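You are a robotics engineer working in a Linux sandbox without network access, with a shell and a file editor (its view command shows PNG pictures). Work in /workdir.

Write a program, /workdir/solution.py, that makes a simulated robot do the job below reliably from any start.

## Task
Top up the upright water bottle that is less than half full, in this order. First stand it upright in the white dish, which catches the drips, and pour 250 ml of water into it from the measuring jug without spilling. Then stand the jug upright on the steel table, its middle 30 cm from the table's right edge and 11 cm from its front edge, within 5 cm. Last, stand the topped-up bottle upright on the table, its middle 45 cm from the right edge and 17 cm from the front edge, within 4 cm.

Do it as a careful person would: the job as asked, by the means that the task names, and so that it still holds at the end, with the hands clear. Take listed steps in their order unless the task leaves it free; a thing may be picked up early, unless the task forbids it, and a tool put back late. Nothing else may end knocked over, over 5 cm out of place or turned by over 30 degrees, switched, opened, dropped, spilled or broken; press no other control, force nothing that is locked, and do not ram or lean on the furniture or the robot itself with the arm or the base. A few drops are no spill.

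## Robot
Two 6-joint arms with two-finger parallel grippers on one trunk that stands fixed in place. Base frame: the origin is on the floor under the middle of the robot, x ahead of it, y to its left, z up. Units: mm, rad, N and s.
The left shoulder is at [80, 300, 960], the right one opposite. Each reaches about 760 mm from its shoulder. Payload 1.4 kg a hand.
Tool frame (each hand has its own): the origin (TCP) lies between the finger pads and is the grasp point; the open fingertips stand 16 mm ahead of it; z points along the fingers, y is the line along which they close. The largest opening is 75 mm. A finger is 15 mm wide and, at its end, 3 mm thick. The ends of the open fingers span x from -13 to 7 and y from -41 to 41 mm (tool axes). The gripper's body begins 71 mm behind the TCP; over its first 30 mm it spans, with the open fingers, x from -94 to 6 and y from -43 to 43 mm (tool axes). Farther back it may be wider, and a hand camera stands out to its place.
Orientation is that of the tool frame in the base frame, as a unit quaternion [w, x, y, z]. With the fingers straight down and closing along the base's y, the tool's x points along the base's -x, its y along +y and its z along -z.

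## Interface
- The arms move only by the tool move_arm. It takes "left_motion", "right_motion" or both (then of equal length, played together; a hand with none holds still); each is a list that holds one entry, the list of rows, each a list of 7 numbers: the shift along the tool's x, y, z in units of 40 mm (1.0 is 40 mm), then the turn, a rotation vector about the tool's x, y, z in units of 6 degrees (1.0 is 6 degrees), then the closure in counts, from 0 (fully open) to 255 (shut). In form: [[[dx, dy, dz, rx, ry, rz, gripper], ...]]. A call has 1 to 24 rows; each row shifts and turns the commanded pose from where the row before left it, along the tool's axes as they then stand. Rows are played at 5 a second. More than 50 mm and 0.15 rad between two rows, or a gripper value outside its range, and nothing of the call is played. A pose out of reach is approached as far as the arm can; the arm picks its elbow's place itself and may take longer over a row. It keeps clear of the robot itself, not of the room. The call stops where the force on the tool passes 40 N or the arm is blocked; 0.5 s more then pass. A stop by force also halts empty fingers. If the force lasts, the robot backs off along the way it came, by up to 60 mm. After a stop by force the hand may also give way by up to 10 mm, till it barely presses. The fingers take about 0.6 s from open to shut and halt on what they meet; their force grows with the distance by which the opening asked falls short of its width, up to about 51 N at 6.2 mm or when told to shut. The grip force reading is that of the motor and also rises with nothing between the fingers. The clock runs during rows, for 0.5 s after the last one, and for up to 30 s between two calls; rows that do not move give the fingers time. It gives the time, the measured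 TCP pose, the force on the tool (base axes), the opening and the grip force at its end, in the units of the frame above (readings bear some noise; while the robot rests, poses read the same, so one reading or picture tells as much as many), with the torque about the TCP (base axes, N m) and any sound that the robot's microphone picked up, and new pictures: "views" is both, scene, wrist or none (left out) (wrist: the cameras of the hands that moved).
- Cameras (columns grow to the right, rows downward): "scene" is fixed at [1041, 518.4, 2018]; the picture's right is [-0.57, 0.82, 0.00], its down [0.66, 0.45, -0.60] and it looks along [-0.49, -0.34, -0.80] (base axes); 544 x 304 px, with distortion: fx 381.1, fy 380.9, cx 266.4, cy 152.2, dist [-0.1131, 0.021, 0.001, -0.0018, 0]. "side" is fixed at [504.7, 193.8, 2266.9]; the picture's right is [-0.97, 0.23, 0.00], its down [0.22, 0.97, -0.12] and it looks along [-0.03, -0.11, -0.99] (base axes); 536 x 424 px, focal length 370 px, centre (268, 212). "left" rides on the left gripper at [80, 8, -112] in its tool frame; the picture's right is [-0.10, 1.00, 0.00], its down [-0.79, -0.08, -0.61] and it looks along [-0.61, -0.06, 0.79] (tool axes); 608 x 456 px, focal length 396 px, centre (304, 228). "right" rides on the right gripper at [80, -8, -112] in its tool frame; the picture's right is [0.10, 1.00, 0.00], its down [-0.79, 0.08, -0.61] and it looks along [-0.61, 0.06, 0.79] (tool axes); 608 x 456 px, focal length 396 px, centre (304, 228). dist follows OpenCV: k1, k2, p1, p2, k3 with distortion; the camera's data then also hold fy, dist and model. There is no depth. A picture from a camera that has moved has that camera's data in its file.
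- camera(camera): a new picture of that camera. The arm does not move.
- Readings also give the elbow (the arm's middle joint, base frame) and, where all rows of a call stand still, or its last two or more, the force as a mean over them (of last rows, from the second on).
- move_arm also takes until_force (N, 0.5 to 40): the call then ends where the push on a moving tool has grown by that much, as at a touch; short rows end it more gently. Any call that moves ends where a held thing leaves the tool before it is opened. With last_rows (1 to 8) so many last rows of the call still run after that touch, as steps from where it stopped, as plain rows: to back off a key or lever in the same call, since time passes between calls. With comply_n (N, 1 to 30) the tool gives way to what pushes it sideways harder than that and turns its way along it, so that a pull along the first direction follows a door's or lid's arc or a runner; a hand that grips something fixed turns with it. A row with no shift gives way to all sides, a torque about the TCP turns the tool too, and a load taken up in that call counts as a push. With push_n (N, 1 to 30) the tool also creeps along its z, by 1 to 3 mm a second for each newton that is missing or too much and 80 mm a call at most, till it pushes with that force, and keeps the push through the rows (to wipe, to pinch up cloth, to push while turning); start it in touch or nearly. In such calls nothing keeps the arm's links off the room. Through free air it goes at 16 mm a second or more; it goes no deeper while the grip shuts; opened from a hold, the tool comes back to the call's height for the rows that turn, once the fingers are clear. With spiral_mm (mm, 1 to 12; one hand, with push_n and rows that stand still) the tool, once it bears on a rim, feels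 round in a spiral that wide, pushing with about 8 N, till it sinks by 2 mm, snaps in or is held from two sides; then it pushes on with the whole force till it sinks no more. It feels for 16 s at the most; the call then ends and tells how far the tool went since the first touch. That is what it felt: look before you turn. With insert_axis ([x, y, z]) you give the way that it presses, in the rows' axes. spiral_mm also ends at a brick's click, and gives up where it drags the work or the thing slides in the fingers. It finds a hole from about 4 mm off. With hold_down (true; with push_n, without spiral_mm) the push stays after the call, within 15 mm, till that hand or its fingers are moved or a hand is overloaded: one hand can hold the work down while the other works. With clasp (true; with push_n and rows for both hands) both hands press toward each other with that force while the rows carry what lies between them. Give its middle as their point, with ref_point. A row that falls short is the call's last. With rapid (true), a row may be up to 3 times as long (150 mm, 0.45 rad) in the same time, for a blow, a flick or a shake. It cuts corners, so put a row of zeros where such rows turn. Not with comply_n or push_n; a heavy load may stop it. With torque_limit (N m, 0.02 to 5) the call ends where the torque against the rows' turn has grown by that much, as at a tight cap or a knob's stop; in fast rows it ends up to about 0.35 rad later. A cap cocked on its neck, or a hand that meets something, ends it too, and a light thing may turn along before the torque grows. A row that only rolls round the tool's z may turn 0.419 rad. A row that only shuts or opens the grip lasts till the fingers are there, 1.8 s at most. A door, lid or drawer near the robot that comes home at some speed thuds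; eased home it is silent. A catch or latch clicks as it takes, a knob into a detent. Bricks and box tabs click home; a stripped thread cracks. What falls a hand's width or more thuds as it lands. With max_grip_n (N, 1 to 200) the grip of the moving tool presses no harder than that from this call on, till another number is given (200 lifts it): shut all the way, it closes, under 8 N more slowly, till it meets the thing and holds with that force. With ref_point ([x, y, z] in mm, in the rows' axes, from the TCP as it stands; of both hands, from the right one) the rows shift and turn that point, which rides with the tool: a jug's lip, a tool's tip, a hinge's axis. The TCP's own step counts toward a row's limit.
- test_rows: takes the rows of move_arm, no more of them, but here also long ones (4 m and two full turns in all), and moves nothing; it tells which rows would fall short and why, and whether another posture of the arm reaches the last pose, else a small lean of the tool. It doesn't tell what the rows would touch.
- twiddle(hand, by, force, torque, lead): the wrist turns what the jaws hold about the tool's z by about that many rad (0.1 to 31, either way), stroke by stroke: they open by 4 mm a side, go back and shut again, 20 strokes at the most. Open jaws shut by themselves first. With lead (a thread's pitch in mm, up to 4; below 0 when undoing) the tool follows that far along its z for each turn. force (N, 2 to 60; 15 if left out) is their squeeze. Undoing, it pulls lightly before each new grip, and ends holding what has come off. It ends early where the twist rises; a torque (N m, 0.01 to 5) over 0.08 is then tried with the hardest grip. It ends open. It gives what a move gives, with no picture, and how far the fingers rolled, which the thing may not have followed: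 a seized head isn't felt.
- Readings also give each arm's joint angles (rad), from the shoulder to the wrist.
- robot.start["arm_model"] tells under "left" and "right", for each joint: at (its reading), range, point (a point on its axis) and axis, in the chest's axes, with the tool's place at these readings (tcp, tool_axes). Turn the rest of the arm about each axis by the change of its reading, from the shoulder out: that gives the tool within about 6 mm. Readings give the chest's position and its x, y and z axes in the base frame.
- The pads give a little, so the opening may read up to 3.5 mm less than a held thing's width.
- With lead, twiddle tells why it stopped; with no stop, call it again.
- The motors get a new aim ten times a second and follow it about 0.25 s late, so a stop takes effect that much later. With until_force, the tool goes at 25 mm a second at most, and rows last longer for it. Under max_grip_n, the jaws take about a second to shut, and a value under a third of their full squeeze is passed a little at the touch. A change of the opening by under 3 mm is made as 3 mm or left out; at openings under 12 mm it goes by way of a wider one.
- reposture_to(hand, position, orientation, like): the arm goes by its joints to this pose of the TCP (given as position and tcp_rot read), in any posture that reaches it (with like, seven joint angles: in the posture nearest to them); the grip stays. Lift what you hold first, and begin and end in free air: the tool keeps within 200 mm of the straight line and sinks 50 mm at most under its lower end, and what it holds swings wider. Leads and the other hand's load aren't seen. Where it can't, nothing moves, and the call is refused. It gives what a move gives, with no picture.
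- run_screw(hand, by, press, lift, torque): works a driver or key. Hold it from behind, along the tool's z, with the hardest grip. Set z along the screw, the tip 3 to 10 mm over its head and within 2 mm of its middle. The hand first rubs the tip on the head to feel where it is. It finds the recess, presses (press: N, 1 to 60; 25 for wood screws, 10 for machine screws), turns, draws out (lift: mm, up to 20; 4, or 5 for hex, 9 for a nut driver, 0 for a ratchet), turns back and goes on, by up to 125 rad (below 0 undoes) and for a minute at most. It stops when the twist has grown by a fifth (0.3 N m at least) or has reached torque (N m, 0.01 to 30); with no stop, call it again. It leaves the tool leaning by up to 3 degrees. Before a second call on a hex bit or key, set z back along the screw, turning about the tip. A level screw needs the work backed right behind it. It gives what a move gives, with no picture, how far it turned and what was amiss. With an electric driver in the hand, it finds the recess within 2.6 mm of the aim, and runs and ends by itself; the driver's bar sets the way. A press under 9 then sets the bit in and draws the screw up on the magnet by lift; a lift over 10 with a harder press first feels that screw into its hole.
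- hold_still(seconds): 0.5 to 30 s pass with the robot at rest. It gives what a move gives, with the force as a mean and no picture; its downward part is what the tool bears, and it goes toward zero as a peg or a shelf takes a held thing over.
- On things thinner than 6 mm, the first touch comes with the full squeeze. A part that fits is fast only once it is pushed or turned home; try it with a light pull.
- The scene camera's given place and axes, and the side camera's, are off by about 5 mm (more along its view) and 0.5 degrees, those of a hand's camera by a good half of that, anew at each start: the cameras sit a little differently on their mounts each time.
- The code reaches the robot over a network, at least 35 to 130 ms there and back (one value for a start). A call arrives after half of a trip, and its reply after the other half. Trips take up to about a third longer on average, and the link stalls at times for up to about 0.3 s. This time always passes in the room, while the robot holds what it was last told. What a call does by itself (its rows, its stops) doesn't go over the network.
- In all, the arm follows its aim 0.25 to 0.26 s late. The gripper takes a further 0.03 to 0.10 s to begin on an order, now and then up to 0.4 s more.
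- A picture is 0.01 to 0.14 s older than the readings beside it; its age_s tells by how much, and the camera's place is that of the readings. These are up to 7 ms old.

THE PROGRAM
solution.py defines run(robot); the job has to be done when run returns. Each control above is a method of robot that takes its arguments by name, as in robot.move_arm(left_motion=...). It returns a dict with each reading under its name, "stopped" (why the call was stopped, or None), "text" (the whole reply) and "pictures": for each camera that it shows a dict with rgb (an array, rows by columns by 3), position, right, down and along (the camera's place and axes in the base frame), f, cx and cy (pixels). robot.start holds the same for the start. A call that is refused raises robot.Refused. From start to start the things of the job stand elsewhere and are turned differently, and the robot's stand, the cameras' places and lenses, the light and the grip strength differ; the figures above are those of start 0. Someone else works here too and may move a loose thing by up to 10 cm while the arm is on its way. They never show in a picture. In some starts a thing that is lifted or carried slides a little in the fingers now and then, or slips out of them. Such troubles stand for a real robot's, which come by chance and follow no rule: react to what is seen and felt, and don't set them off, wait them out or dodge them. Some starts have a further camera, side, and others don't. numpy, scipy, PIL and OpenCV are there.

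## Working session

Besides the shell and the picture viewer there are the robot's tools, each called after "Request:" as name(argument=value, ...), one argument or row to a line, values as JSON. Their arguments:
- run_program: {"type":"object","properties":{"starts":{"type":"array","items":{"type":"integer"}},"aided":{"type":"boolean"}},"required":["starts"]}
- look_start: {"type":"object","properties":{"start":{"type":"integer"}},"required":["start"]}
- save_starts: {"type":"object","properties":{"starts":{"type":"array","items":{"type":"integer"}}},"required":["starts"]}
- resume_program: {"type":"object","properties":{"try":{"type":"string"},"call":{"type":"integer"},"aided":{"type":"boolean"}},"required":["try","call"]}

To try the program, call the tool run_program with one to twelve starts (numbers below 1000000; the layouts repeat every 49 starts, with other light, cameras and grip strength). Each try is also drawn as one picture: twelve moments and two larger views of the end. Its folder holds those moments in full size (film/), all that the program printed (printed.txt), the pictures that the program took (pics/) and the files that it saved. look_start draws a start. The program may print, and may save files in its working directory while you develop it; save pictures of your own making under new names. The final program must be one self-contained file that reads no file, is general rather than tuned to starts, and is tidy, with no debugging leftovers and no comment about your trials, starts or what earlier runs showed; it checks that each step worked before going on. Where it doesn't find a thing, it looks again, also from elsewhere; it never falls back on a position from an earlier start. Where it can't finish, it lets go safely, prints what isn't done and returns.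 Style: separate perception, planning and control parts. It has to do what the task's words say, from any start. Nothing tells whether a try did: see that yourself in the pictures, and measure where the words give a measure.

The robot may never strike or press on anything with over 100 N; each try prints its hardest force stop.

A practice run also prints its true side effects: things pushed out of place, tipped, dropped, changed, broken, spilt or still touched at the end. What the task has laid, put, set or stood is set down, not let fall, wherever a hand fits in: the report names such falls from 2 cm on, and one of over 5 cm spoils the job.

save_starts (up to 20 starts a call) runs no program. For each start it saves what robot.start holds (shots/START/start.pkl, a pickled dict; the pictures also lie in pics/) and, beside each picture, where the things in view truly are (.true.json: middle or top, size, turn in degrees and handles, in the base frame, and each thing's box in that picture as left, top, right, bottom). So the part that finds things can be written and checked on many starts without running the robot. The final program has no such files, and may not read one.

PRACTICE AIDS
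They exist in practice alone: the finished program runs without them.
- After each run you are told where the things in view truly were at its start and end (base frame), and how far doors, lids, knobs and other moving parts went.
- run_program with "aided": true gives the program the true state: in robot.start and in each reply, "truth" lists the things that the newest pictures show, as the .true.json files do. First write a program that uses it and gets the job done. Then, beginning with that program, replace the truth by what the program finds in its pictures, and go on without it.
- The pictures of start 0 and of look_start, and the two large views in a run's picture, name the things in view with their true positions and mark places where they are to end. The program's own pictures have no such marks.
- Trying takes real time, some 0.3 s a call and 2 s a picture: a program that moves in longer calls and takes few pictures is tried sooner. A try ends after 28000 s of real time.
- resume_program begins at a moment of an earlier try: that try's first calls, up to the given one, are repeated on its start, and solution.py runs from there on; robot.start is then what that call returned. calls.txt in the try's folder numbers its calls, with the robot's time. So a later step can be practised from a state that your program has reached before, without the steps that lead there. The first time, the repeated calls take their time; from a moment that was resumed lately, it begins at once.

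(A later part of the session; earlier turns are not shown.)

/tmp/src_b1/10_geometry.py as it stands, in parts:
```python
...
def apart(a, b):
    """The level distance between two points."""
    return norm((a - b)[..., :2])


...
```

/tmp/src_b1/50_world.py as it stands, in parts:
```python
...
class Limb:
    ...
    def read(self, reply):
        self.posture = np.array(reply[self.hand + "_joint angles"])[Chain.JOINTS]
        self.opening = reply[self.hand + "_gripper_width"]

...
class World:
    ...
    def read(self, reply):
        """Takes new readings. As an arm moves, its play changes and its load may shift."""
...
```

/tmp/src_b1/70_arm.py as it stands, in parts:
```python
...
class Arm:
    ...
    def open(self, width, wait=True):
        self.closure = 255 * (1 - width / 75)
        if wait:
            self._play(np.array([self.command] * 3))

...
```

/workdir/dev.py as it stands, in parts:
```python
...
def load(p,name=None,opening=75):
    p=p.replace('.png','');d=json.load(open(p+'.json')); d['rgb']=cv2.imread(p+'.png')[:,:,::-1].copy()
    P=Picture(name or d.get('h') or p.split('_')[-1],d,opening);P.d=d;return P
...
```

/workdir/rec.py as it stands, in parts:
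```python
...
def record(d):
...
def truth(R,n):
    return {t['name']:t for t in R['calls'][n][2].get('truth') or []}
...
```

```bash
cd /workdir; grep -v "   fit " runs/017_start1/log.txt | sed 's/ dq\[[^]]*\]//' | cut -c1-190 | head -150
```

```text
  1    0.0     5s   l 6 travel<rise<run<run miss[ 1. -1. -4.] w75.0 g0.1 F[ 1.  0. -2.] W0.0 lead0 
  2    1.8    10s   r 6 travel<rise<run<run miss[ 1. -0. -5.] w75.0 g0.0 F[-0. -1. -2.] W0.0 lead0 
  2    3.6    10s FIND_TABLE
  3    3.6    22s   r 20 travel<go<view<find_table miss[-2.  2. -2.] w75.0 g0.0 F[-1.  0. -3.] W0.0 lead0 
  4    8.6    26s   pic r find_table<find_table<g<run  lvNone
  4    8.6    26s FIND_THINGS
  5    8.6    37s   r 10 travel<go<view<find_things miss[ 2. -2. -3.] w75.0 g0.2 F[ 1. -1.  0.] W0.0 lead0 
  6   12.6    42s   pic r look<find_things<g<run jug?[ 729. -182.  890.] err[-5. -4. -0.] dyaw0 lvNone
  7   12.6    52s   r 6 travel<go<view<find_things miss[ 1. -1. -2.] w75.0 g0.1 F[-5.  0. -4.] W0.0 lead0 
  8   16.8    57s   pic r look<find_things<g<run dish?[591.  54. 890.] err[-4. -6. -0.] bottle?[646. 170. 890.] err[-5. -7.  0.] jug?[ 728. -184.  890.] err[-6. -5. -0.] dyaw0 lvNone
  9   16.8    72s   l 13 travel<go<view<find_things miss[-1.  1. -4.] w75.0 g0.0 F[-4.  2. -6.] W0.0 lead0 
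 10   22.4    77s   pic l look<find_things<g<run dish[593.  57. 890.] err[-2. -3. -0.] bottle[650. 174. 890.] err[-1. -4.  0.] jug[ 730. -179.  890.] err[-4. -0. -0.] dyaw0 lv72.0
 11   22.4    88s   l 6 travel<go<view<find_things miss[-0.  1.  5.] w75.0 g0.1 F[ 1. -0.  3.] W0.0 lead0 
 12   26.8    91s   pic l look<find_things<g<run dish[595.  57. 890.] err[ 0. -3. -0.] bottle[652. 173. 890.] err[ 1. -4.  0.] jug[ 732. -179.  889.] err[-2. -1. -1.] dyaw0 lv72.0
 12   26.8    91s STAND_BOTTLE_IN_DISH
 13   26.8   100s   r 5 travel<go<watch<take miss[-2.  1.  4.] w75.0 g0.0 F[ 1. -1.  3.] W0.0 lead0 
 14   29.7   111s   l 15 travel<go<take<take_bottle miss[-3.  0. -2.] w75.0 g0.1 F[-6.  2. -5.] W0.0 lead0 
 15   33.3   113s   pic r look<_make_sure<take<take_bottle dish[595.  57. 890.] err[ 0. -3. -0.] bottle[652. 174. 890.] err[ 1. -3.  0.] jug[ 732. -179.  889.] err[-2. -1. -1.] dyaw0 lv72.0
 16   33.3   118s   pic l glance<_make_sure<take<take_bottle dish[596.  57. 890.] err[ 1. -3. -0.] bottle[652. 174. 890.] err[ 1. -3.  0.] jug[ 733. -179.  889.] err[-1. -1. -1.] dyaw0 lv72.
 17   33.3   123s   l 6 move<take<take_bottle<stand_bottle_in_dish miss[1. 1. 4.] w75.0 g0.0 F[-10.   2.  -3.] W0.0 lead2 
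 18   36.0   126s   pic r look<_make_sure<take<take_bottle dish[596.  57. 890.] err[ 1. -3. -0.] bottle[652. 174. 890.] err[ 2. -3.  0.] jug[ 733. -179.  889.] err[-1. -1. -1.] dyaw0 lv72.0
 19   36.0   129s   pic l glance<_make_sure<take<take_bottle dish[597.  57. 890.] err[ 2. -3. -0.] bottle[653. 174. 890.] err[ 2. -3.  0.] jug[ 733. -179.  889.] err[-1. -0. -1.] dyaw0 lv72.
 20   36.0   131s   l 1 move<take<take_bottle<stand_bottle_in_dish miss[ 0. -1.  4.] w75.0 g0.1 F[-2.  0. -1.] W0.0 lead3 
 21   37.6   134s   l 1 settle<take<take_bottle<stand_bottle_in_dish miss[0. 0. 2.] w75.0 g0.1 F[-5.  1. -1.] W0.0 lead5 
 22   38.4   147s   l 5 take<take_bottle<stand_bottle_in_dish<g miss[ 0. -1.  2.] w23.9 g21.6 F[-1. -1.  1.] W0.0 lead5 
 23   42.6   153s   l 3 lift<take_bottle<stand_bottle_in_dish<g miss[ 1. -0.  4.] w23.9 g21.4 F[-6.  1. -4.] W2.2 lead22 
 24   43.8   177s   l 5 move<lift<take_bottle<stand_bottle_in_dish miss[-1. -0. -1.] w23.9 g21.3 F[-13.   2. -11.] W2.2 lead21 
 25   45.4   179s   pic r look<check<lift<take_bottle dish[596.  57. 890.] err[ 1. -3. -0.] bottle*[651. 177. 950.] err[ 3. -3.  2.] tilt1/1 jug[ 733. -179.  890.] err[-1. -0. -0.] dyaw0 lv7
 26   45.4   192s   l 9 move<lead<carry<hover miss[  5.  -1. -11.] w23.9 g21.6 F[-3.  1. -5.] W2.2 lead21 
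 27   48.6   198s   l 2 settle<carry<hover<lower_into_dish miss[ 1. -1. -4.] w23.9 g21.8 F[ 4. -2. -1.] W2.2 lead29 
 28   49.5   200s   pic r look<check<hover<lower_into_dish dish[596.  57. 890.] err[ 1. -3. -0.] bottle*[595.  57. 952.] err[-1. -5.  2.] tilt0/1 jug[ 733. -179.  890.] err[-1. -1. -0.] dyaw
 29   49.5   208s   l 4 move<lead<lower_into_dish<stand_bottle_in_dish miss[-1. -1. -4.] w23.9 g21.3 F[ 8. -4.  1.] W2.2 lead29 
 29   51.6   208s DRAW_DISH
 30   51.6   222s   l 11 move<lead<draw_dish<g miss[-2.  5. 10.] w23.9 g21.7 F[ 1.  1. -2.] W2.2 lead34 
 31   54.6   225s   pic r look<check<draw_dish<g dish[592.  -5. 890.] err[ 2. -4.  0.] bottle*[588. -29. 913.] err[-0. -5.  0.] tilt1/1 jug[ 732. -180.  890.] err[-2. -2. -0.] dyaw0 lv73.0
 32   54.6   233s   l 3 move<lead<put<set_down miss[-1. -4.  8.] w23.9 g22.1 F[10. -8.  4.] W2.2 lead34 
 33   56.4   238s   l 3 move<lead<put<set_down miss[-0. -4. 17.] w23.9 g21.6 F[ 4. -5.  2.] W2.2 lead34 
 34   57.6   242s   l 3 let_go<put<set_down<leave_in_dish miss[-0. -4. 15.] w23.9 g21.7 F[ 2. -1.  4.] W0.0 lead0 
 35   58.8   247s   l 2 let_go<put<set_down<leave_in_dish miss[-2. -2.  8.] w74.7 g0.7 F[-2.  1. -0.] W0.0 lead0 
 36   60.2   256s   l 6 move<let_go<put<set_down miss[ 3. -1. -3.] w74.7 g0.0 F[ 4. -2.  3.] W0.0 lead0 
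 37   61.9   259s   pic r look<set_down<leave_in_dish<stand_bottle_in_dish dish[591.  -6. 890.] err[ -1. -13.   0.] bottle[602. -10. 894.] err[10. -0.  0.] jug[ 732. -182.  890.] err[-2. -3.
 37   61.9   259s STAND_BOTTLE_IN_DISH
 38   61.9   291s   l 16 travel<go<watch<take miss[ 2. -2. -6.] w74.7 g0.0 F[-4.  1. -5.] W0.0 lead0 
 39   67.6   308s   r 15 travel<go<take<take_bottle miss[ 2. -1. -9.] w75.0 g0.1 F[ 1. -1. -0.] W0.0 lead0 
 40   71.2   310s   pic l look<_make_sure<take<take_bottle dish[591.  -6. 890.] err[ -1. -13.   0.] bottle[600. -11. 894.] err[ 8. -1.  0.] jug[ 732. -181.  889.] err[-2. -3. -1.] dyaw0 lv73
 41   71.2   314s   pic r glance<_make_sure<take<take_bottle dish[591.  -6. 890.] err[ -1. -13.   0.] bottle[600. -12. 894.] err[ 8. -1.  0.] jug[ 732. -181.  889.] err[-2. -3. -1.] dyaw0 lv
 42   71.2   324s   r 6 move<take<take_bottle<stand_bottle_in_dish miss[-4. -0. 10.] w75.0 g0.0 F[-8. -6. -6.] W0.0 lead7 
 43   73.9   326s   pic l look<_make_sure<take<take_bottle dish[591.  -6. 890.] err[ -1. -13.   0.] bottle[600. -12. 894.] err[ 8. -2.  0.] jug[ 732. -181.  889.] err[-2. -3. -1.] dyaw0 lv73
 44   73.9   330s   pic r glance<_make_sure<take<take_bottle dish[591.  -6. 890.] err[ -1. -13.   0.] bottle[600. -12. 894.] err[ 8. -2.  0.] jug[ 732. -181.  889.] err[-2. -3. -1.] dyaw0 lv
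 45   73.9   336s   r 2 move<take<take_bottle<stand_bottle_in_dish miss[-0. -1.  4.] w75.0 g0.0 F[-5. -3. -3.] W0.0 lead2 
 46   75.3   341s   r 1 settle<take<take_bottle<stand_bottle_in_dish miss[ 1. -0.  2.] w75.0 g0.0 F[-4. -2. -1.] W0.0 lead4 
 47   76.1   361s   r 5 take<take_bottle<stand_bottle_in_dish<g miss[ 1. -0. -0.] w23.9 g21.9 F[-4. -2. -1.] W0.0 lead4 
 48   80.3   366s   r 3 lift<take_bottle<stand_bottle_in_dish<g miss[ 1. -0. -0.] w23.9 g22.2 F[-6. -4. -6.] W2.2 lead24 
 49   81.5   370s   r 2 move<lift<take_bottle<stand_bottle_in_dish miss[ 1. -0.  2.] w23.9 g21.8 F[-7. -4. -6.] W2.2 lead24 
 50   82.5   372s   pic l look<check<lift<take_bottle dish[591.  -6. 890.] err[ -1. -13.   0.] bottle*[597.  -9. 903.] err[ 8. -2. -2.] tilt1/0 jug[ 732. -181.  889.] err[-2. -3. -1.] dyaw0 
 50   82.5   372s DRAW_DISH
 51   82.5   378s   r 3 move<lead<put<set_down miss[ 4. -0. -1.] w23.9 g21.7 F[5. 2. 2.] W2.2 lead24 
 52   84.2   382s   r 3 let_go<put<set_down<leave_in_dish miss[ 2. -1. -2.] w23.9 g21.7 F[4. 1. 2.] W0.0 lead0 
 53   85.3   393s   r 2 let_go<put<set_down<leave_in_dish miss[ 2. -1. -3.] w75.0 g0.1 F[4. 2. 2.] W0.0 lead0 
 54   86.7   403s   r 6 move<let_go<put<set_down miss[ 2.  1. -5.] w75.0 g0.1 F[4. 2. 3.] W0.0 lead0 
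 55   88.5   406s   pic l look<set_down<leave_in_dish<stand_bottle_in_dish dish?[598.   7. 890.] err[6. 0. 0.] bottle[594.  -8. 894.] err[ 7. -2. -0.] jug[ 732. -181.  889.] err[-2. -2. -1.]
 55   88.5   406s FIND_THINGS
 56   88.5   424s   l 6 travel<go<view<seek miss[-1. -2.  7.] w74.7 g0.0 F[-6.  2. -2.] W0.0 lead0 
 57   91.6   429s   pic l look<seek<find_things<g dish[597.   6. 890.] err[ 5. -1.  0.] bottle[592.  -9. 894.] err[ 5. -2.  0.] jug?[ 744. -187.  890.] err[10. -9. -0.] dyaw-122 lv72.0
 58   91.6   455s   r 13 travel<go<view<seek miss[-0.  2.  1.] w75.0 g0.2 F[-1.  2. -1.] W0.0 lead0 
 59   96.3   457s   pic r look<seek<find_things<g dish[597.   6. 890.] err[ 5. -1. -0.] bottle[592.  -8. 894.] err[ 5. -2.  0.] jug[ 741. -183.  890.] err[ 7. -5.  0.] dyaw0 lv72.0
 59   96.3   457s TURN_JUG
 60   96.3   480s   l 9 travel<go<watch<take miss[-3. -2.  3.] w74.7 g0.0 F[-9.  1. -3.] W0.0 lead0 
 61  100.2   503s   r 16 travel<go<take<turn_jug miss[-3. -2.  4.] w41.9 g0.1 F[-9. -2. -3.] W0.0 lead0 
 62  104.0   505s   pic l look<_make_sure<take<turn_jug dish[597.   6. 890.] err[ 5. -1. -0.] bottle[592.  -8. 894.] err[ 5. -2.  0.] jug[ 741. -183.  890.] err[ 6. -5.  0.] dyaw0 lv72.0
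 63  104.0   512s   pic r glance<_make_sure<take<turn_jug dish[597.   6. 890.] err[ 5. -1. -0.] bottle[592.  -8. 894.] err[ 5. -2.  0.] jug[ 741. -183.  890.] err[ 6. -5.  0.] dyaw0 lv72.0
 64  104.0   522s   r 5 move<take<turn_jug<g miss[ 2. -0. -7.] w41.9 g0.0 F[6. 1. 1.] W0.0 lead4 
 65  106.4   524s   pic l look<_make_sure<take<turn_jug dish[597.   6. 890.] err[ 5. -1. -0.] bottle[592.  -8. 894.] err[ 5. -2.  0.] jug[ 740. -183.  890.] err[ 6. -5.  0.] dyaw1 lv72.0
 66  106.4   529s   pic r glance<_make_sure<take<turn_jug dish[596.   7. 890.] err[ 4. -0. -0.] bottle[591.  -7. 894.] err[ 4. -1.  0.] jug[ 740. -182.  890.] err[ 6. -4.  0.] dyaw0 lv72.0
 67  106.4   536s   r 2 move<take<turn_jug<g miss[ 3. -0. -6.] w41.9 g0.0 F[9. 1. 0.] W0.0 lead2 
 68  108.1   541s   r 1 settle<take<turn_jug<g miss[ 1.  0. -4.] w41.9 g0.0 F[10.  1.  2.] W0.0 lead6 
 69  108.8   547s   r 1 settle<take<turn_jug<g miss[ 0.  0. -1.] w41.9 g0.0 F[5. 0. 0.] W0.0 lead9 
 70  109.6   557s   r 5 take<turn_jug<g<run miss[0. 2. 0.] w7.8 g55.2 F[8. 1. 1.] W0.0 lead9 
 71  111.4   569s   r 4 turn_jug<g<run<run miss[-0.  3.  1.] w7.8 g54.9 F[ 1.  1. -5.] W3.0 lead49 
 72  112.9   583s   r 5 move<lead<turn_jug<g miss[-6. -2.  0.] w7.4 g54.8 F[ 2. -0. -3.] W3.0 lead47 
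 73  114.5   595s   r 4 let_go<turn_jug<g<run miss[-6. -3. -5.] w7.4 g54.9 F[-12.  -4.  -3.] W0.0 lead0 
 74  115.9   603s   r 2 let_go<turn_jug<g<run miss[-4. -3. -1.] w42.5 g0.0 F[-8. -3. -2.] W0.0 lead0 
 75  117.1   616s   r 5 move<let_go<turn_jug<g miss[-1. -2.  4.] w42.5 g0.0 F[-14.  -5.  -5.] W0.0 lead0 
 76  118.7   618s   pic l look<turn_jug<g<run dish[596.   7. 890.] err[ 4. -0. -0.] bottle[591.  -7. 894.] err[ 4. -1.  0.] jug[ 734. -188.  890.] err[ 7. -4.  0.] dyaw2 lv72.0
 76  118.7   618s TAKE_JUG
 77  118.7   645s   r 13 travel<go<take<take_jug miss[-0.  2. 12.] w42.5 g0.1 F[1. 0. 4.] W0.0 lead0 
 78  123.0   648s   pic l look<_make_sure<take<take_jug dish[596.   7. 890.] err[ 4. -0. -0.] bottle[591.  -7. 894.] err[ 4. -1.  0.] jug[ 734. -188.  890.] err[ 7. -3.  0.] dyaw2 lv72.0
 79  123.0   652s   pic r glance<_make_sure<take<take_jug dish[596.   7. 890.] err[ 4. -0. -0.] bottle[591.  -7. 894.] err[ 4. -1.  0.] jug[ 734. -188.  890.] err[ 7. -3.  0.] dyaw2 lv72.0
 80  123.0   666s   r 7 move<take<take_jug<g miss[-1. -8. -4.] w42.5 g0.1 F[-11.  -0.  -1.] W0.0 lead10 
 81  125.6   670s   pic l look<_make_sure<take<take_jug dish[596.   6. 890.] err[ 4. -1. -0.] bottle[591.  -8. 894.] err[ 4. -2.  0.] jug[ 734. -188.  890.] err[ 4. -2.  0.] dyaw-3 lv72.0
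 82  125.6   674s   pic r glance<_make_sure<take<take_jug dish[596.   6. 890.] err[ 4. -1. -0.] bottle[591.  -8. 894.] err[ 4. -2.  0.] jug[ 734. -188.  890.] err[ 4. -2.  0.] dyaw-2 lv72.0
 83  125.6   684s   r 3 move<take<take_jug<g miss[ 1. -4. -4.] w42.5 g0.0 F[-18.   0.  -2.] W0.0 lead7 
 84  127.3   688s   r 1 settle<take<take_jug<g miss[-0. -1. -4.] w42.2 g0.0 F[ 2. -2. -1.] W0.0 lead7 
 85  128.1   694s   r 1 settle<take<take_jug<g miss[-0.  0. -3.] w42.5 g0.1 F[-12.   0.  -2.] W0.0 lead8 
 86  128.9   700s   r 1 settle<take<take_jug<g miss[ 1.  0. -3.] w42.2 g0.2 F[ 7. -1.  2.] W0.0 lead8 
 87  129.7   714s   r 5 take<take_jug<g<run miss[ 2.  0. -3.] w9.9 g55.0 F[7. 0. 1.] W0.0 lead8 
 88  131.8   721s   r rep lift<take_jug<g<run miss[ 2.  0. -2.] w9.9 g55.3 F[11. -2. -2.] W6.7 lead77 
 89  132.6   729s   r rep lift<take_jug<g<run miss[ 2.  1. -2.] w9.9 g54.5 F[-11.  -0.  -4.] W6.7 lead77 
 90  133.4   738s   r rep lift<take_jug<g<run miss[ 1.  1. -1.] w9.9 g55.4 F[-0. -1. -6.] W6.7 lead77 
 91  134.2   745s   r rep lift<take_jug<g<run miss[ 1.  1. -1.] w9.9 g55.2 F[-1.  0. -7.] W6.7 lead77 
 92  135.0   753s   r rep move<lift<take_jug<g miss[  0.   3. -20.] w9.9 g55.6 F[-10.   1. -10.] W6.7 lead77 
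 93  135.8   763s   r rep move<lift<take_jug<g miss[-1.  4.  0.] w9.9 g54.6 F[ 2.  0. -7.] W6.7 lead77 
 94  136.7   765s   pic l look<check<lift<take_jug dish[596.   6. 890.] err[ 4. -1. -0.] bottle[591.  -8. 894.] err[ 4. -2.  0.] jug*[ 733. -185.  925.] err[ 4. -4.  0.] dyaw-4 tilt0/0 lv72.
 94  136.7   765s POUR
 95  136.7   784s   l rep travel<go<watch<_watch miss[ 81. -34.  14.] w74.7 g0.0 F[7. 0. 3.] W0.0 lead0 
 96  138.8   793s   l rep travel<go<watch<_watch miss[3. 0. 6.] w74.7 g0.0 F[ 6. -1.  4.] W0.0 lead0 
 97  139.8   795s   pic l look<check<_check_bottle<_approach dish[596.   6. 890.] err[ 4. -1. -0.] bottle[591.  -8. 894.] err[ 4. -2.  0.] jug*[ 733. -185.  925.] err[ 4. -4. -0.] dyaw-4 til
 98  139.8   810s   r rep move<lead<carry<_approach miss[ 107.  -53. -166.] w9.9 g55.2 F[13. -2. -7.] W6.7 lead81 
 99  141.6   816s   r rep move<lead<carry<_approach miss[  94.  -47. -133.] w9.9 g54.9 F[16. -0. -4.] W6.7 lead81 
100  142.5   825s   r rep move<lead<carry<_approach miss[  82.  -40. -124.] w9.9 g54.7 F[-1. -1. -9.] W6.7 lead81 
101  143.3   832s   r rep move<lead<carry<_approach miss[ 70. -33. -98.] w9.9 g54.9 F[20.  0. -2.] W6.7 lead81 
102  144.2   839s   r rep move<lead<carry<_approach miss[ 57. -25. -84.] w9.9 g55.7 F[ 1.  0. -9.] W6.7 lead81 
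103  145.0   847s   r rep move<lead<carry<_approach miss[ 45. -18. -61.] w9.9 g55.0 F[14.  0. -4.] W6.7 lead81 
104  145.8   855s   r rep move<lead<carry<_approach miss[ 32.  -9. -46.] w9.9 g54.7 F[12.  0. -3.] W6.7 lead81 
105  146.6   861s   r rep move<lead<carry<_approach miss[ 19.  -1. -28.] w9.9 g55.1 F[ 8.  0. -5.] W6.7 lead81 
106  147.5   872s   r rep move<lead<carry<_approach miss[  6.   8. -11.] w9.9 g55.2 F[10.  2. -2.] W6.7 lead81 
107  148.3   881s   r rep settle<carry<_approach<run miss[ 2.  4. -7.] w9.9 g55.2 F[ 6.  1. -5.] W6.7 lead89 
108  149.1   889s   r rep settle<carry<_approach<run miss[-0.  1. -4.] w9.9 g55.0 F[ 9.  1. -4.] W6.7 lead94 
109  149.9   892s   pic l look<check<_check_bottle<_approach dish[596.   6. 890.] err[ 4. -1. -0.] bottle[592.  -8. 894.] err[ 4. -2.  0.] jug*[ 641. -166. 1044.] err[ 6. -8. -8.] dyaw-1 til
110  149.9   910s   l rep travel<go<watch<_watch miss[108.  57.  11.] w74.7 g0.1 F[ 1. -0.  4.] W0.0 lead0 
111  151.9   922s   l rep travel<go<watch<_watch miss[73. 18.  9.] w74.7 g0.0 F[ 2. -1.  3.] W0.0 lead0 
112  152.9   932s   l rep travel<go<watch<_watch miss[1. 1. 5.] w74.7 g0.0 F[ 2. -1.  2.] W0.0 lead0 
113  153.8   936s   pic l look<check<_check_bottle<_approach dish[596.   6. 890.] err[ 4. -1. -0.] bottle[591.  -8. 894.] err[ 4. -2.  0.] jug*[ 640. -164. 1045.] err[ 4. -7. -8.] dyaw-2 til
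114  153.8   957s   r rep move<lead<_aim<_approach miss[  7. -15.  -2.] w9.9 g55.0 F[-2. -2. -9.] W6.7 lead97 
115  155.6   972s   r rep move<lead<_aim<_approach miss[-1. -1. -1.] w9.9 g55.1 F[ 8.  3. -3.] W6.7 lead97 
116  156.4   977s   pic l _approach<run<pour<g dish[596.   6. 890.] err[ 4. -1. -0.] bottle[591.  -8. 894.] err[ 4. -2.  0.] jug*[ 627. -137. 1046.] err[ 4. -4. -9.] dyaw-2 tilt27/28 lv73.0
116  156.4   977s _STREAM
117  156.4   982s    POUR tilt 27.4/27.4 dry 37 water 590 poured 0 lip [-5.   3.2 16.7]
117  156.4   982s   pic l _look<look<_stream<g dish[596.   6. 890.] err[ 4. -1. -0.] bottle[591.  -9. 894.] err[ 4. -2. -0.] jug*[ 625. -138. 1047.] err[ 2. -4. -8.] dyaw-1 tilt27/28 lv73.0
118  156.4   996s   r rep move<lead<_aim<_stream miss[-1. -3. -6.] w9.9 g55.0 F[13.  4. -0.] W6.7 lead98 
119  157.5  1006s   r rep move<lead<_aim<_stream miss[-1. -2. -4.] w9.9 g54.9 F[ -1.  -1. -10.] W6.7 lead98 
120  158.2  1010s    POUR tilt 31.4/30.7 dry 37 water 590 poured 0 lip [-5.1  1.6 12.9]
120  158.2  1010s   pic l _look<look<_stream<g dish[596.   6. 890.] err[ 4. -1. -0.] bottle[591.  -9. 894.] err[ 4. -2. -0.] jug*[ 629. -142. 1051.] err[ 2. -5. -8.] dyaw-1 tilt31/31 lv73.0
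121  158.2  1021s   r rep move<lead<_aim<_stream miss[-1. -2. -9.] w9.9 g55.3 F[ -5.  -3. -12.] W6.7 lead100 
122  159.2  1042s   r rep move<lead<_aim<_stream miss[-1. -2.  2.] w9.9 g55.5 F[ -2.  -2. -11.] W6.7 lead100 
123  160.0  1051s    POUR tilt 35.4/34.9 dry 37 water 590 poured 0 lip [-4.3  0.9 18.5]
123  160.0  1051s   pic l _look<look<_stream<g dish[596.   6. 890.] err[ 4. -1. -0.] bottle[591.  -9. 894.] err[ 4. -2. -0.] jug*[ 633. -147. 1066.] err[  2.  -6. -10.] dyaw-1 tilt35/35 lv73
124  160.0  1072s   r rep move<lead<_aim<_stream miss[-2.  0.  1.] w9.9 g55.1 F[ -2.  -1. -11.] W6.7 lead98 
125  160.9  1077s    POUR tilt 37.4/37.3 dry 37 water 590 poured 0 lip [-2.6  1.7 14. ]
125  160.9  1077s   pic l _look<look<_stream<g dish[596.   6. 890.] err[ 4. -1. -0.] bottle[591.  -9. 894.] err[ 4. -2. -0.] jug*[ 631. -149. 1068.] err[  3.  -6. -11.] dyaw-0 tilt37/38 lv73
126  160.9  1098s   r rep move<lead<_aim<_stream miss[-3. -1.  6.] w9.9 g54.8 F[ -4.  -2. -10.] W6.7 lead98 
127  161.9  1103s    POUR tilt 39.4/39.2 dry 37 water 590 poured 0 lip [-3.8  2.4 19.3]
127  161.9  1103s   pic l _look<look<_stream<g dish[596.   6. 890.] err[ 4. -1. -0.] bottle[591.  -9. 894.] err[ 4. -2. -0.] jug*[ 632. -152. 1078.] err[  3.  -6. -11.] dyaw-1 tilt39/40 lv73
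128  161.9  1126s   r rep move<lead<_aim<_stream miss[-4. -1.  8.] w9.9 g55.2 F[ -7.  -3. -12.] W6.7 lead95 
129  162.8  1132s    POUR tilt 41.2/41.2 dry 37 water 590 poured 0 lip [-4.   2.8 20.3]
129  162.8  1132s   pic l _look<look<_stream<g dish[596.   6. 890.] err[ 4. -1. -0.] bottle[591.  -9. 894.] err[ 4. -2. -0.] jug*[ 633. -154. 1084.] err[  3.  -6. -11.] dyaw-1 tilt41/42 lv73
130  162.8  1159s   r rep move<lead<_aim<_stream miss[-1. -0.  5.] w9.9 g55.2 F[-5. -2. -9.] W6.7 lead90 
131  163.8  1164s    POUR tilt 42.9/42.9 dry 37 water 590 poured 0 lip [-3.9 -0.3 17.4]
131  163.8  1164s   pic l _look<look<_stream<g dish[596.   6. 890.] err[ 4. -1. -0.] bottle[591.  -9. 894.] err[ 4. -2. -0.] jug*[ 636. -155. 1086.] err[  4.  -6. -12.] dyaw-1 tilt43/44 lv73
132  163.8  1190s   r rep move<lead<_aim<_stream miss[-1. -0.  3.] w9.9 g55.5 F[-1. -1. -8.] W6.7 lead87 
```

```bash
cd /workdir; grep -v "   fit " runs/017_start1/log.txt | sed 's/ dq\[[^]]*\]//' | tail -n +151 | grep -v "pic l _look" | cut -c1-150 | awk '!/lead<_aim<_stream/' | head -150
```

```text
133  164.8  1195s    POUR tilt 44.6/44.8 dry 37 water 590 poured 0 lip [-3.6  1.  13.8]
135  165.7  1225s    POUR tilt 46.2/46.4 dry 37 water 590 poured 0 lip [-4.3  0.5 10.5]
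137  166.7  1253s    POUR tilt 47.8/47.7 dry 37 water 590 poured 6 lip [-3.8  0.6  8.7]
139  167.6  1281s    POUR tilt 49.1/49.0 dry 37 water 590 poured 11 lip [-3.8  0.1 12.7]
141  168.6  1309s    POUR tilt 50.2/50.2 dry 37 water 590 poured 29 lip [-3.5  0.  11.7]
143  169.5  1333s    POUR tilt 51.1/51.1 dry 37 water 590 poured 54 lip [-3.3 -0.2 10.5]
145  170.4  1360s    POUR tilt 51.4/51.6 dry 37 water 590 poured 71 lip [-4.9 -0.5 10.6]
147  171.3  1386s    POUR tilt 51.7/51.6 dry 37 water 590 poured 79 lip [-4.  -0.2 10.1]
149  172.3  1409s    POUR tilt 52.5/52.2 dry 37 water 590 poured 89 lip [-3.6  0.7 10. ]
151  173.2  1433s    POUR tilt 53.4/53.4 dry 37 water 590 poured 107 lip [-2.9  0.9  8.8]
153  174.2  1457s    POUR tilt 54.1/54.3 dry 37 water 590 poured 125 lip [-3.7  0.8  7.1]
155  175.1  1481s    POUR tilt 54.7/55.0 dry 37 water 590 poured 142 lip [-4.2  0.1  7.5]
157  176.1  1503s    POUR tilt 55.2/55.4 dry 37 water 590 poured 153 lip [-4.2 -0.3  8.5]
159  177.0  1525s    POUR tilt 56.0/55.7 dry 37 water 590 poured 164 lip [-4.  -0.1  8.1]
161  178.0  1554s    POUR tilt 56.9/56.7 dry 37 water 590 poured 176 lip [-4.7  0.5  8.6]
163  179.1  1603s    POUR tilt 57.8/58.0 dry 37 water 590 poured 202 lip [-4.6  0.3  9.6]
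165  180.1  1648s    POUR tilt 57.9/58.0 dry 37 water 590 poured 215 lip [-3.2  0.4  9.8]
167  181.0  1687s    POUR tilt 57.9/58.0 dry 37 water 590 poured 225 lip [-3.3  0.3 10. ]
169  182.0  1735s    POUR tilt 57.9/57.9 dry 37 water 590 poured 239 lip [-3.2 -0.3 10.9]
169  182.0  1735s _PAUSE
170  182.0  1787s   r 3 move<lead<_aim<_pause miss[4. 3. 1.] w9.6 g54.4 F[ 4.  2. -2.] W4.4 lead51 
171  183.3  1801s   r 1 move<lead<_aim<_pause miss[ 4.  1. -0.] w9.6 g54.9 F[ 4.  2. -2.] W4.4 lead51 
173  184.1  1809s   pic l look<check<_check_bottle<_look dish?[596.   6. 890.] err[ 4. -1. -0.] bottle?[591.  -9. 894.] err[ 4. -2. -0.] jug*[ 642. -1
173  184.1  1809s RAISED Setback('the bottle is not where it was') _check_bottle<_look<look<_pause<g
174  184.1  1829s   r 3 move<lead<_aim<run miss[ 2. -0. -1.] w9.6 g54.9 F[ 6.  2. -2.] W4.4 lead52 
175  186.5  1837s   r 3 move<lead<_aim<run miss[  2.   2. -10.] w9.6 g54.7 F[ 3.  1. -4.] W4.4 lead53 
175  187.7  1837s RAISED Setback('the bottle is not where it was') _check_bottle<_look<look<_pause<g<run<pour<g
175  187.7  1837s FREE_HANDS
176  187.7  1856s   r 15 move<lead<put<free miss[-7.  2.  1.] w9.6 g55.2 F[-0.  1. -2.] W4.4 lead45 
177  191.3  1861s   r 3 move<lead<put<free miss[-5.  1.  2.] w9.6 g54.9 F[-1.  0. -3.] W4.4 lead45 
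178  192.5  1869s   r 4 let_go<put<free<free_hands miss[-4.  2. -2.] w9.6 g55.6 F[-6. -1. -0.] W0.0 lead0 
179  193.9  1874s   r 2 let_go<put<free<free_hands miss[-3. -0. -2.] w41.9 g0.0 F[-2. -0.  2.] W0.0 lead0 
180  195.1  1881s   r 6 move<let_go<put<free miss[ 1.  1. -5.] w41.9 g0.1 F[7. 1. 1.] W0.0 lead0 
180  196.9  1881s FIND_THINGS
181  196.9  1890s   l 7 travel<go<view<seek miss[-2.  1.  1.] w74.7 g0.0 F[-4.  3. -2.] W0.0 lead0 
182  199.2  1894s   pic l look<seek<find_things<g dish[596.   6. 890.] err[ 4. -1. -0.] bottle[591.  -9. 894.] err[ 4. -2. -0.] jug[ 637. -181.  890.]
182  199.2  1894s STAND_BOTTLE_ON_TABLE
183  199.2  1910s   l 8 travel<go<watch<take miss[-2. -1.  3.] w74.7 g0.1 F[ 1. -1.  1.] W0.0 lead0 
184  203.4  1923s   r 12 travel<go<take<take_bottle miss[ 3. -1. -6.] w74.7 g0.0 F[ 2.  1. -2.] W0.0 lead0 
185  206.8  1925s   pic l look<_make_sure<take<take_bottle dish[596.   6. 890.] err[ 4. -1. -0.] bottle[591.  -9. 894.] err[ 4. -2. -0.] jug[ 637. -18
186  206.8  1931s   pic r glance<_make_sure<take<take_bottle dish[596.   6. 890.] err[ 4. -1. -0.] bottle[591.  -9. 894.] err[ 4. -3. -0.] jug[ 637. -
187  206.8  1937s   r 6 move<take<take_bottle<stand_bottle_on_table miss[-4. -0.  9.] w74.7 g0.0 F[-6. -4. -2.] W0.0 lead6 
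188  209.6  1941s   pic l look<_make_sure<take<take_bottle dish[596.   6. 890.] err[ 4. -1. -0.] bottle[591.  -9. 894.] err[ 4. -2. -0.] jug[ 637. -18
189  209.6  1944s   pic r glance<_make_sure<take<take_bottle dish[596.   6. 890.] err[ 4. -1. -0.] bottle[591.  -9. 894.] err[ 4. -3. -0.] jug[ 637. -
190  209.6  1950s   r 2 move<take<take_bottle<stand_bottle_on_table miss[-2.  1.  6.] w74.7 g0.1 F[-7. -3. -3.] W0.0 lead2 
191  211.7  1953s   r 1 settle<take<take_bottle<stand_bottle_on_table miss[0. 0. 1.] w74.7 g0.1 F[-1. -0. -0.] W0.0 lead6 
192  212.4  1969s   r 5 take<take_bottle<stand_bottle_on_table<g miss[1. 0. 2.] w24.8 g22.7 F[-1. -1.  0.] W0.0 lead6 
193  216.6  1974s   r 5 lift<take_bottle<stand_bottle_on_table<g miss[0. 1. 3.] w24.8 g22.3 F[-2. -1. -4.] W4.6 lead54 
194  218.2  1979s   r 2 move<lift<take_bottle<stand_bottle_on_table miss[ 0. -0. -6.] w24.8 g22.7 F[-6. -3. -7.] W4.6 lead54 
195  219.2  1981s   pic l look<check<lift<take_bottle dish[596.   6. 890.] err[ 4. -2. -0.] bottle*[586. -12. 890.] err[ 4. -4. -5.] tilt1/1 jug[ 637.
195  219.2  1981s DRAW_DISH
196  219.2  2001s   r 8 move<lead<draw_dish<g miss[ 1. -3.  2.] w24.8 g22.1 F[-10.  -8. -10.] W4.6 lead60 
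197  221.9  2005s   pic l look<check<draw_dish<g dish[593.  25. 890.] err[ 4. -1. -0.] bottle*[589.  43. 907.] err[ 3. -3. -2.] tilt1/0 jug[ 637. -181
198  221.9  2015s   r 6 move<lead<stand_bottle_on_table<g miss[ 1.  2. -3.] w24.8 g22.7 F[-2. -0. -8.] W4.6 lead59 
199  225.1  2021s   r 7 move<lead<carry<hover miss[-0. -0.  3.] w24.8 g22.3 F[ -9.  -3. -10.] W4.6 lead62 
200  227.1  2023s   pic l look<check<hover<stand_bottle_on_table dish[593.  25. 890.] err[ 4. -2. -0.] bottle*[684. -30. 956.] err[ 5. -5. -1.] tilt2/
201  227.1  2030s   r 4 move<lead<stand_bottle_on_table<g miss[  5.   3. -10.] w24.5 g22.5 F[10.  5. -2.] W4.6 lead62 
202  229.8  2033s   r 3 move<lead<put<set_down miss[ 4.  2. -0.] w24.5 g22.1 F[10.  3. -0.] W4.6 lead63 
203  231.0  2037s   r 5 let_go<put<set_down<stand_bottle_on_table miss[ 2.  1. -4.] w24.5 g22.2 F[-1.  0.  0.] W0.0 lead0 
204  232.6  2044s   r 2 let_go<put<set_down<stand_bottle_on_table miss[ 0.  2. -8.] w74.7 g0.0 F[4. 2. 0.] W0.0 lead0 
205  233.9  2052s   r 6 move<let_go<put<set_down miss[ 1.  2. -6.] w74.7 g0.1 F[7. 2. 2.] W0.0 lead0 
206  235.7  2055s   pic l look<set_down<stand_bottle_on_table<g dish[593.  25. 890.] err[ 4. -2. -0.] bottle?[689. -30. 890.] err[ 7. -2.  0.] jug[ 63
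206  235.7  2055s FIND_THINGS
207  235.7  2076s   r 16 travel<go<view<seek miss[-2. -2.  4.] w74.7 g0.1 F[-10.  -2.  -7.] W0.0 lead0 
208  240.9  2079s   pic r look<seek<find_things<g dish[594.  24. 890.] err[ 5. -3. -0.] bottle[685. -33. 890.] err[ 3. -5.  0.] jug[ 638. -181.  890.]
208  240.9  2079s FREE_HANDS
208  240.9  2079s EXTRA
209  240.9  2096s   r 8 travel<go<view<run miss[ 2.  1. -2.] w74.7 g0.1 F[10. -2.  4.] W0.0 lead0 
210  245.0  2098s   pic r look<run<<module><_run_code dish[594.  24. 890.] err[ 5. -3. -0.] bottle[685. -33. 890.] err[ 3. -5.  0.] jug[ 638. -182.  8
210  245.0  2098s END
```

```bash
cd /workdir; cat t36.py; cat > t37.py <<'E'
from rec import *
R=record(glob.glob('runs/'+sys.argv[1])[0]);lo,hi=map(int,sys.argv[2:4])
for n in range(lo,hi+1):
    c=R['calls'][n];T=truth(R,n);o=[]
    for k in ('dish','part-filled water bottle','measuring jug'):
        if k in T and (k!='measuring jug' or 'jug' in sys.argv):
            t=T[k];o.append(f"{k[:4]} {np.round(t.get('centre',t.get('top')),1)} tilt {t.get('tilt')} yaw {t.get('yaw')}")
    print(n,c[0][:4],' | '.join(o))
E
export OMP_NUM_THREADS=1 OPENBLAS_NUM_THREADS=1; python3 t37.py 017_start1 27 56; python3 - <<'E'
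import json
for t in json.load(open('/workdir/shots/1/pics/000_side.true.json')) if False else []: print(t)
E
ls shots/1 shots/1/pics
```

```text
from strip import *
for d in sys.argv[1:]:
    R=record(d);last={}
    for n,c in R['calls'].items():
        T=truth(R,n)
        for k in ('white plastic dish','part-filled water bottle','measuring jug'):
            if k in T:
                v=np.r_[T[k]['centre'],T[k]['yaw'],T[k]['tilt']]
                if k in last and norm(v[:2]-last[k][1][:2])>6 and (k[0]=='w' or n<45):print(d[-7:],k[:6],last[k][0],last[k][1],'->',n,v,c[0])
                last[k]=(n,v)
27 move dish [595.  60. 894.] tilt None yaw -90.0 | part [ 596.   61. 1067.] tilt 1 yaw -165.0
28 came dish [595.  60. 894.] tilt None yaw -90.0 | part [ 596.   61. 1067.] tilt 1 yaw -165.0
29 move dish [595.  60. 894.] tilt None yaw -90.0 | part [ 593.   61. 1015.] tilt 2 yaw -165.0
30 move dish [591.  -1. 894.] tilt None yaw -95.0 | part [ 587.  -21. 1030.] tilt 1 yaw -165.0
31 came dish [590.  -1. 894.] tilt None yaw -95.0 | part [ 586.  -22. 1030.] tilt 1 yaw -165.0
32 move dish [591.  11. 894.] tilt None yaw -89.0 | part [ 593.   -8. 1029.] tilt 2 yaw -166.0
33 move dish [591.  11. 896.] tilt None yaw -89.0 | part [ 594.   -9. 1028.] tilt 3 yaw -166.0
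34 move dish [592.  11. 898.] tilt None yaw -90.0 | part [ 593.   -9. 1027.] tilt 3 yaw -166.0
35 move dish [592.   9. 898.] tilt None yaw -90.0 | part [ 593.    5. 1018.] tilt 11 yaw -166.0
36 move dish [592.   7. 894.] tilt None yaw -90.0 | part [ 592.  -10. 1011.] tilt 0 yaw -163.0
37 came dish [592.   7. 894.] tilt None yaw -90.0 | part [ 592.  -10. 1011.] tilt 0 yaw -163.0
38 move dish [592.   7. 894.] tilt None yaw -90.0 | part [ 592.  -10. 1011.] tilt 0 yaw -163.0
39 move dish [592.   7. 894.] tilt None yaw -90.0 | part [ 592.  -10. 1011.] tilt 0 yaw -163.0
40 came dish [592.   7. 894.] tilt None yaw -90.0 | part [ 592.  -10. 1011.] tilt 0 yaw -163.0
41 came dish [592.   7. 894.] tilt None yaw -90.0 | part [ 592.  -10. 1011.] tilt 0 yaw -163.0
42 move dish [592.   7. 894.] tilt None yaw -90.0 | part [ 592.  -10. 1011.] tilt 0 yaw -163.0
43 came dish [592.   7. 894.] tilt None yaw -90.0 | part [ 592.  -10. 1011.] tilt 0 yaw -163.0
44 came dish [592.   7. 894.] tilt None yaw -90.0 | part [ 592.  -10. 1011.] tilt 0 yaw -163.0
45 move dish [592.   7. 894.] tilt None yaw -90.0 | part [ 592.  -10. 1011.] tilt 0 yaw -163.0
46 move dish [592.   7. 894.] tilt None yaw -90.0 | part [ 592.  -10. 1011.] tilt 0 yaw -163.0
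47 move dish [592.   7. 894.] tilt None yaw -90.0 | part [ 591.   -9. 1011.] tilt 0 yaw -163.0
48 move dish [592.   7. 894.] tilt None yaw -90.0 | part [ 591.   -9. 1011.] tilt 0 yaw -163.0
49 move dish [592.   7. 894.] tilt None yaw -90.0 | part [ 590.   -9. 1022.] tilt 0 yaw -163.0
50 came dish [592.   7. 894.] tilt None yaw -90.0 | part [ 590.   -9. 1022.] tilt 0 yaw -163.0
51 move dish [592.   7. 894.] tilt None yaw -90.0 | part [ 587.   -4. 1011.] tilt 1 yaw -163.0
52 move dish [592.   7. 894.] tilt None yaw -90.0 | part [ 586.   -4. 1011.] tilt 1 yaw -163.0
53 move dish [592.   7. 894.] tilt None yaw -90.0 | part [ 587.   -6. 1011.] tilt 0 yaw -163.0
54 move dish [592.   7. 894.] tilt None yaw -90.0 | part [ 587.   -6. 1011.] tilt 0 yaw -163.0
55 came dish [592.   7. 894.] tilt None yaw -90.0 | part [ 587.   -6. 1011.] tilt 0 yaw -163.0
56 move dish [592.   7. 894.] tilt None yaw -90.0 | part [ 587.   -6. 1011.] tilt 0 yaw -163.0
shots/1:
pics
start.pkl

shots/1/pics:
000_left.json
000_left.png
000_left.true.json
000_right.json
000_right.png
000_right.true.json
000_scene.json
000_scene.png
000_scene.true.json
000_side.json
000_side.png
000_side.true.json
```

```bash
cd /workdir; cat > t38.py <<'E'
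from rec import *
import re
for d in sys.argv[1:]:
    R=record(d);L=open(d+'/log.txt').read().split('\n');names={}
    for l in L:
        m=re.match(r' *(\d+) +\S+ +\S+ +[lr] (\S+) (\S+) (miss\[[^]]*\])',l)
        if m:names[int(m[1])]=m[3][:28]+' '+m[4]
    ks=[n for n,v in names.items() if 'draw_dish' in v];show=sorted({k+j for k in ks for j in range(-1,6)})
    print(d)
    for n in show:
        T=truth(R,n)
        if n in names and 'dish' in T and 'part-filled water bottle' in T:
            D,B=np.array(T['dish']['centre']),np.array(T['part-filled water bottle']['centre']);P=T.get('white plastic dish',{})
            print(f"  {n} dish {D} t{P.get('tilt')} off {(B-D)[:2]} {apart(B,D):.0f} foot {B[2]-1011:.0f} tilt {T['part-filled water bottle']['tilt']} {names[n]}")
E
export OMP_NUM_THREADS=1 OPENBLAS_NUM_THREADS=1; python3 t38.py runs/017_start{1,5,6,14,21,23,28,35} | cut -c1-130
```

```text
runs/017_start1Traceback (most recent call last):
  File "/workdir/t38.py", line 13, in <module>
    D,B=np.array(T['dish']['centre']),np.array(T['part-filled water bottle']['centre']);P=T.get('white plastic dish',{})
                 ~~~~~~~~~^^^^^^^^^^
KeyError: 'centre'
```

```bash
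cd /workdir; export OMP_NUM_THREADS=1 OPENBLAS_NUM_THREADS=1; python3 - <<'E'
from rec import *
R=record('runs/017_start1')
for k,t in truth(R,31).items():
    if 'dish' in k or 'part-f' in k: print(t)
E
sed -i "s/np.array(T\['dish'\]\['centre'\])/np.array(T['dish']['top'])/" t38.py;  python3 t38.py runs/017_start{1,5,6,14,21,23,28,35} | cut -c1-130
```

```text
{'name': 'part-filled water bottle', 'centre': [586.0, -22.0, 1030.0], 'size': [65.0, 62.0, 234.0], 'yaw': -165.0, 'tilt': 1, 'foot_top_z': [912.0, 1147.0]}
{'name': 'dish', 'top': [590.0, -1.0, 894.0], 'size': [74.0, 74.0], 'yaw': -95.0}
{'name': 'white plastic dish', 'centre': [590.0, -1.0, 910.0], 'size': [122.0, 119.0, 41.0], 'yaw': -95.0, 'tilt': 0, 'foot_top_z': [890.0, 931.0]}
runs/017_start1
  29 dish [595.  60. 894.] t0 off [-2.  1.] 2 foot 4 tilt 2 move<lead<lower_into_dish<st miss[-1. -1. -4.]
  30 dish [591.  -1. 894.] t0 off [ -4. -20.] 20 foot 19 tilt 1 move<lead<draw_dish<g miss[-2.  5. 10.]
  32 dish [591.  11. 894.] t0 off [  2. -19.] 19 foot 18 tilt 2 move<lead<put<set_down miss[-1. -4.  8.]
  33 dish [591.  11. 896.] t3 off [  3. -20.] 20 foot 17 tilt 3 move<lead<put<set_down miss[-0. -4. 17.]
  34 dish [592.  11. 898.] t5 off [  1. -20.] 20 foot 16 tilt 3 let_go<put<set_down<leave_in miss[-0. -4. 15.]
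  35 dish [592.   9. 898.] t5 off [ 1. -4.] 4 foot 7 tilt 11 let_go<put<set_down<leave_in miss[-2. -2.  8.]
  196 dish [589.  26. 894.] t0 off [-4. 21.] 21 foot 15 tilt 0 move<lead<draw_dish<g miss[ 1. -3.  2.]
  198 dish [589.  27. 894.] t0 off [-1.  4.] 4 foot 59 tilt 1 move<lead<stand_bottle_on_ta miss[ 1.  2. -3.]
  199 dish [589.  27. 894.] t0 off [ 89. -55.] 105 foot 63 tilt 1 move<lead<carry<hover miss[-0. -0.  3.]
  201 dish [589.  27. 894.] t0 off [ 94. -55.] 109 foot -3 tilt 2 move<lead<stand_bottle_on_ta miss[  5.   3. -10.]
runs/017_start5
runs/017_start6
  42 dish [685.  37. 894.] t0 off [4. 1.] 4 foot 0 tilt 1 move<lead<lower_into_dish<st miss[ 4. -1. -8.]
  43 dish [589. -11. 894.] t0 off [-16. -12.] 20 foot 4 tilt 0 move<lead<draw_dish<g miss[ 2.  2. -4.]
  45 dish [601.  -2. 899.] t6 off [-17. -10.] 20 foot 15 tilt 1 move<lead<put<set_down miss[-4.  2.  3.]
  46 dish [601.  -2. 896.] t3 off [-17. -10.] 20 foot 10 tilt 1 move<lead<put<set_down miss[-4.  2.  8.]
  47 dish [600.  -1. 895.] t1 off [-17. -10.] 20 foot 4 tilt 0 let_go<put<set_down<leave_in miss[-4.  2.  2.]
  48 dish [601.   0. 894.] t0 off [-14. -10.] 17 foot 0 tilt 0 let_go<put<set_down<leave_in miss[-3.  2.  1.]
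runs/017_start14
runs/017_start21
runs/017_start23
  39 dish [534. 140. 894.] t0 off [0. 2.] 2 foot 7 tilt 0 move<lead<lower_into_dish<st miss[-1.  0. -2.]
  40 dish [536.  53. 894.] t0 off [  1. -23.] 23 foot 11 tilt 1 move<lead<draw_dish<g miss[-3.  4.  3.]
  42 dish [537.  46. 894.] t0 off [  3. -21.] 21 foot 10 tilt 1 move<lead<draw_dish<g miss[-2. -0.  5.]
  44 dish [537.  48. 894.] t0 off [ 3. -6.] 7 foot 0 tilt 1 move<lead<put<set_down miss[ 4. -4. -8.]
  45 dish [537.  48. 894.] t0 off [ 4. -6.] 7 foot 0 tilt 0 move<lead<put<set_down miss[ 4. -3.  2.]
  46 dish [537.  48. 894.] t0 off [ 4. -6.] 7 foot 0 tilt 0 let_go<put<set_down<leave_in miss[ 3. -3.  0.]
  47 dish [537.  48. 894.] t0 off [ 4. -7.] 8 foot 0 tilt 0 let_go<put<set_down<leave_in miss[ 3. -1. -3.]
runs/017_start28
  28 dish [672. -63. 894.] t0 off [-1. -1.] 1 foot 15 tilt 1 move<lead<lower_into_dish<st miss[-0. -3.  4.]
  29 dish [623. -80. 894.] t0 off [-17.  -9.] 19 foot 6 tilt 0 move<lead<draw_dish<g miss[ 2.  0. -5.]
  31 dish [623. -80. 894.] t0 off [-1. -1.] 1 foot 17 tilt 2 move<lead<put<set_down miss[-3. -3.  5.]
  32 dish [623. -80. 894.] t0 off [1. 0.] 1 foot 12 tilt 2 move<lead<put<set_down miss[-1. -1. 10.]
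  33 dish [623. -80. 894.] t0 off [-2. -1.] 2 foot 0 tilt 0 let_go<put<set_down<leave_in miss[-1. -0. -3.]
  34 dish [623. -80. 894.] t0 off [-2.  0.] 2 foot 0 tilt 0 let_go<put<set_down<leave_in miss[-1. -0. -2.]
  198 dish [642. -42. 894.] t0 off [16. 18.] 24 foot 8 tilt 2 move<lead<draw_dish<g miss[-1. -2. -2.]
  200 dish [646. -41. 894.] t0 off [17. 16.] 23 foot 8 tilt 1 move<lead<draw_dish<g miss[-2.  3. -2.]
  202 dish [648. -44. 894.] t0 off [11. 13.] 17 foot 6 tilt 2 move<lead<stand_bottle_on_ta miss[ 10.   8. -55.]
  203 dish [642. -50. 894.] t0 off [11. 16.] 19 foot 7 tilt 1 move<lead<stand_bottle_on_ta miss[  6.   6. -54.]
  204 dish [643. -49. 903.] t11 off [ 8. 14.] 16 foot 26 tilt 1 move<lead<stand_bottle_on_ta miss[  4.   5. -34.]
  205 dish [656. -33. 919.] t33 off [-5. -3.] 6 foot 56 tilt 2 move<lead<stand_bottle_on_ta miss[ 1.  4. -5.]
runs/017_start35
```

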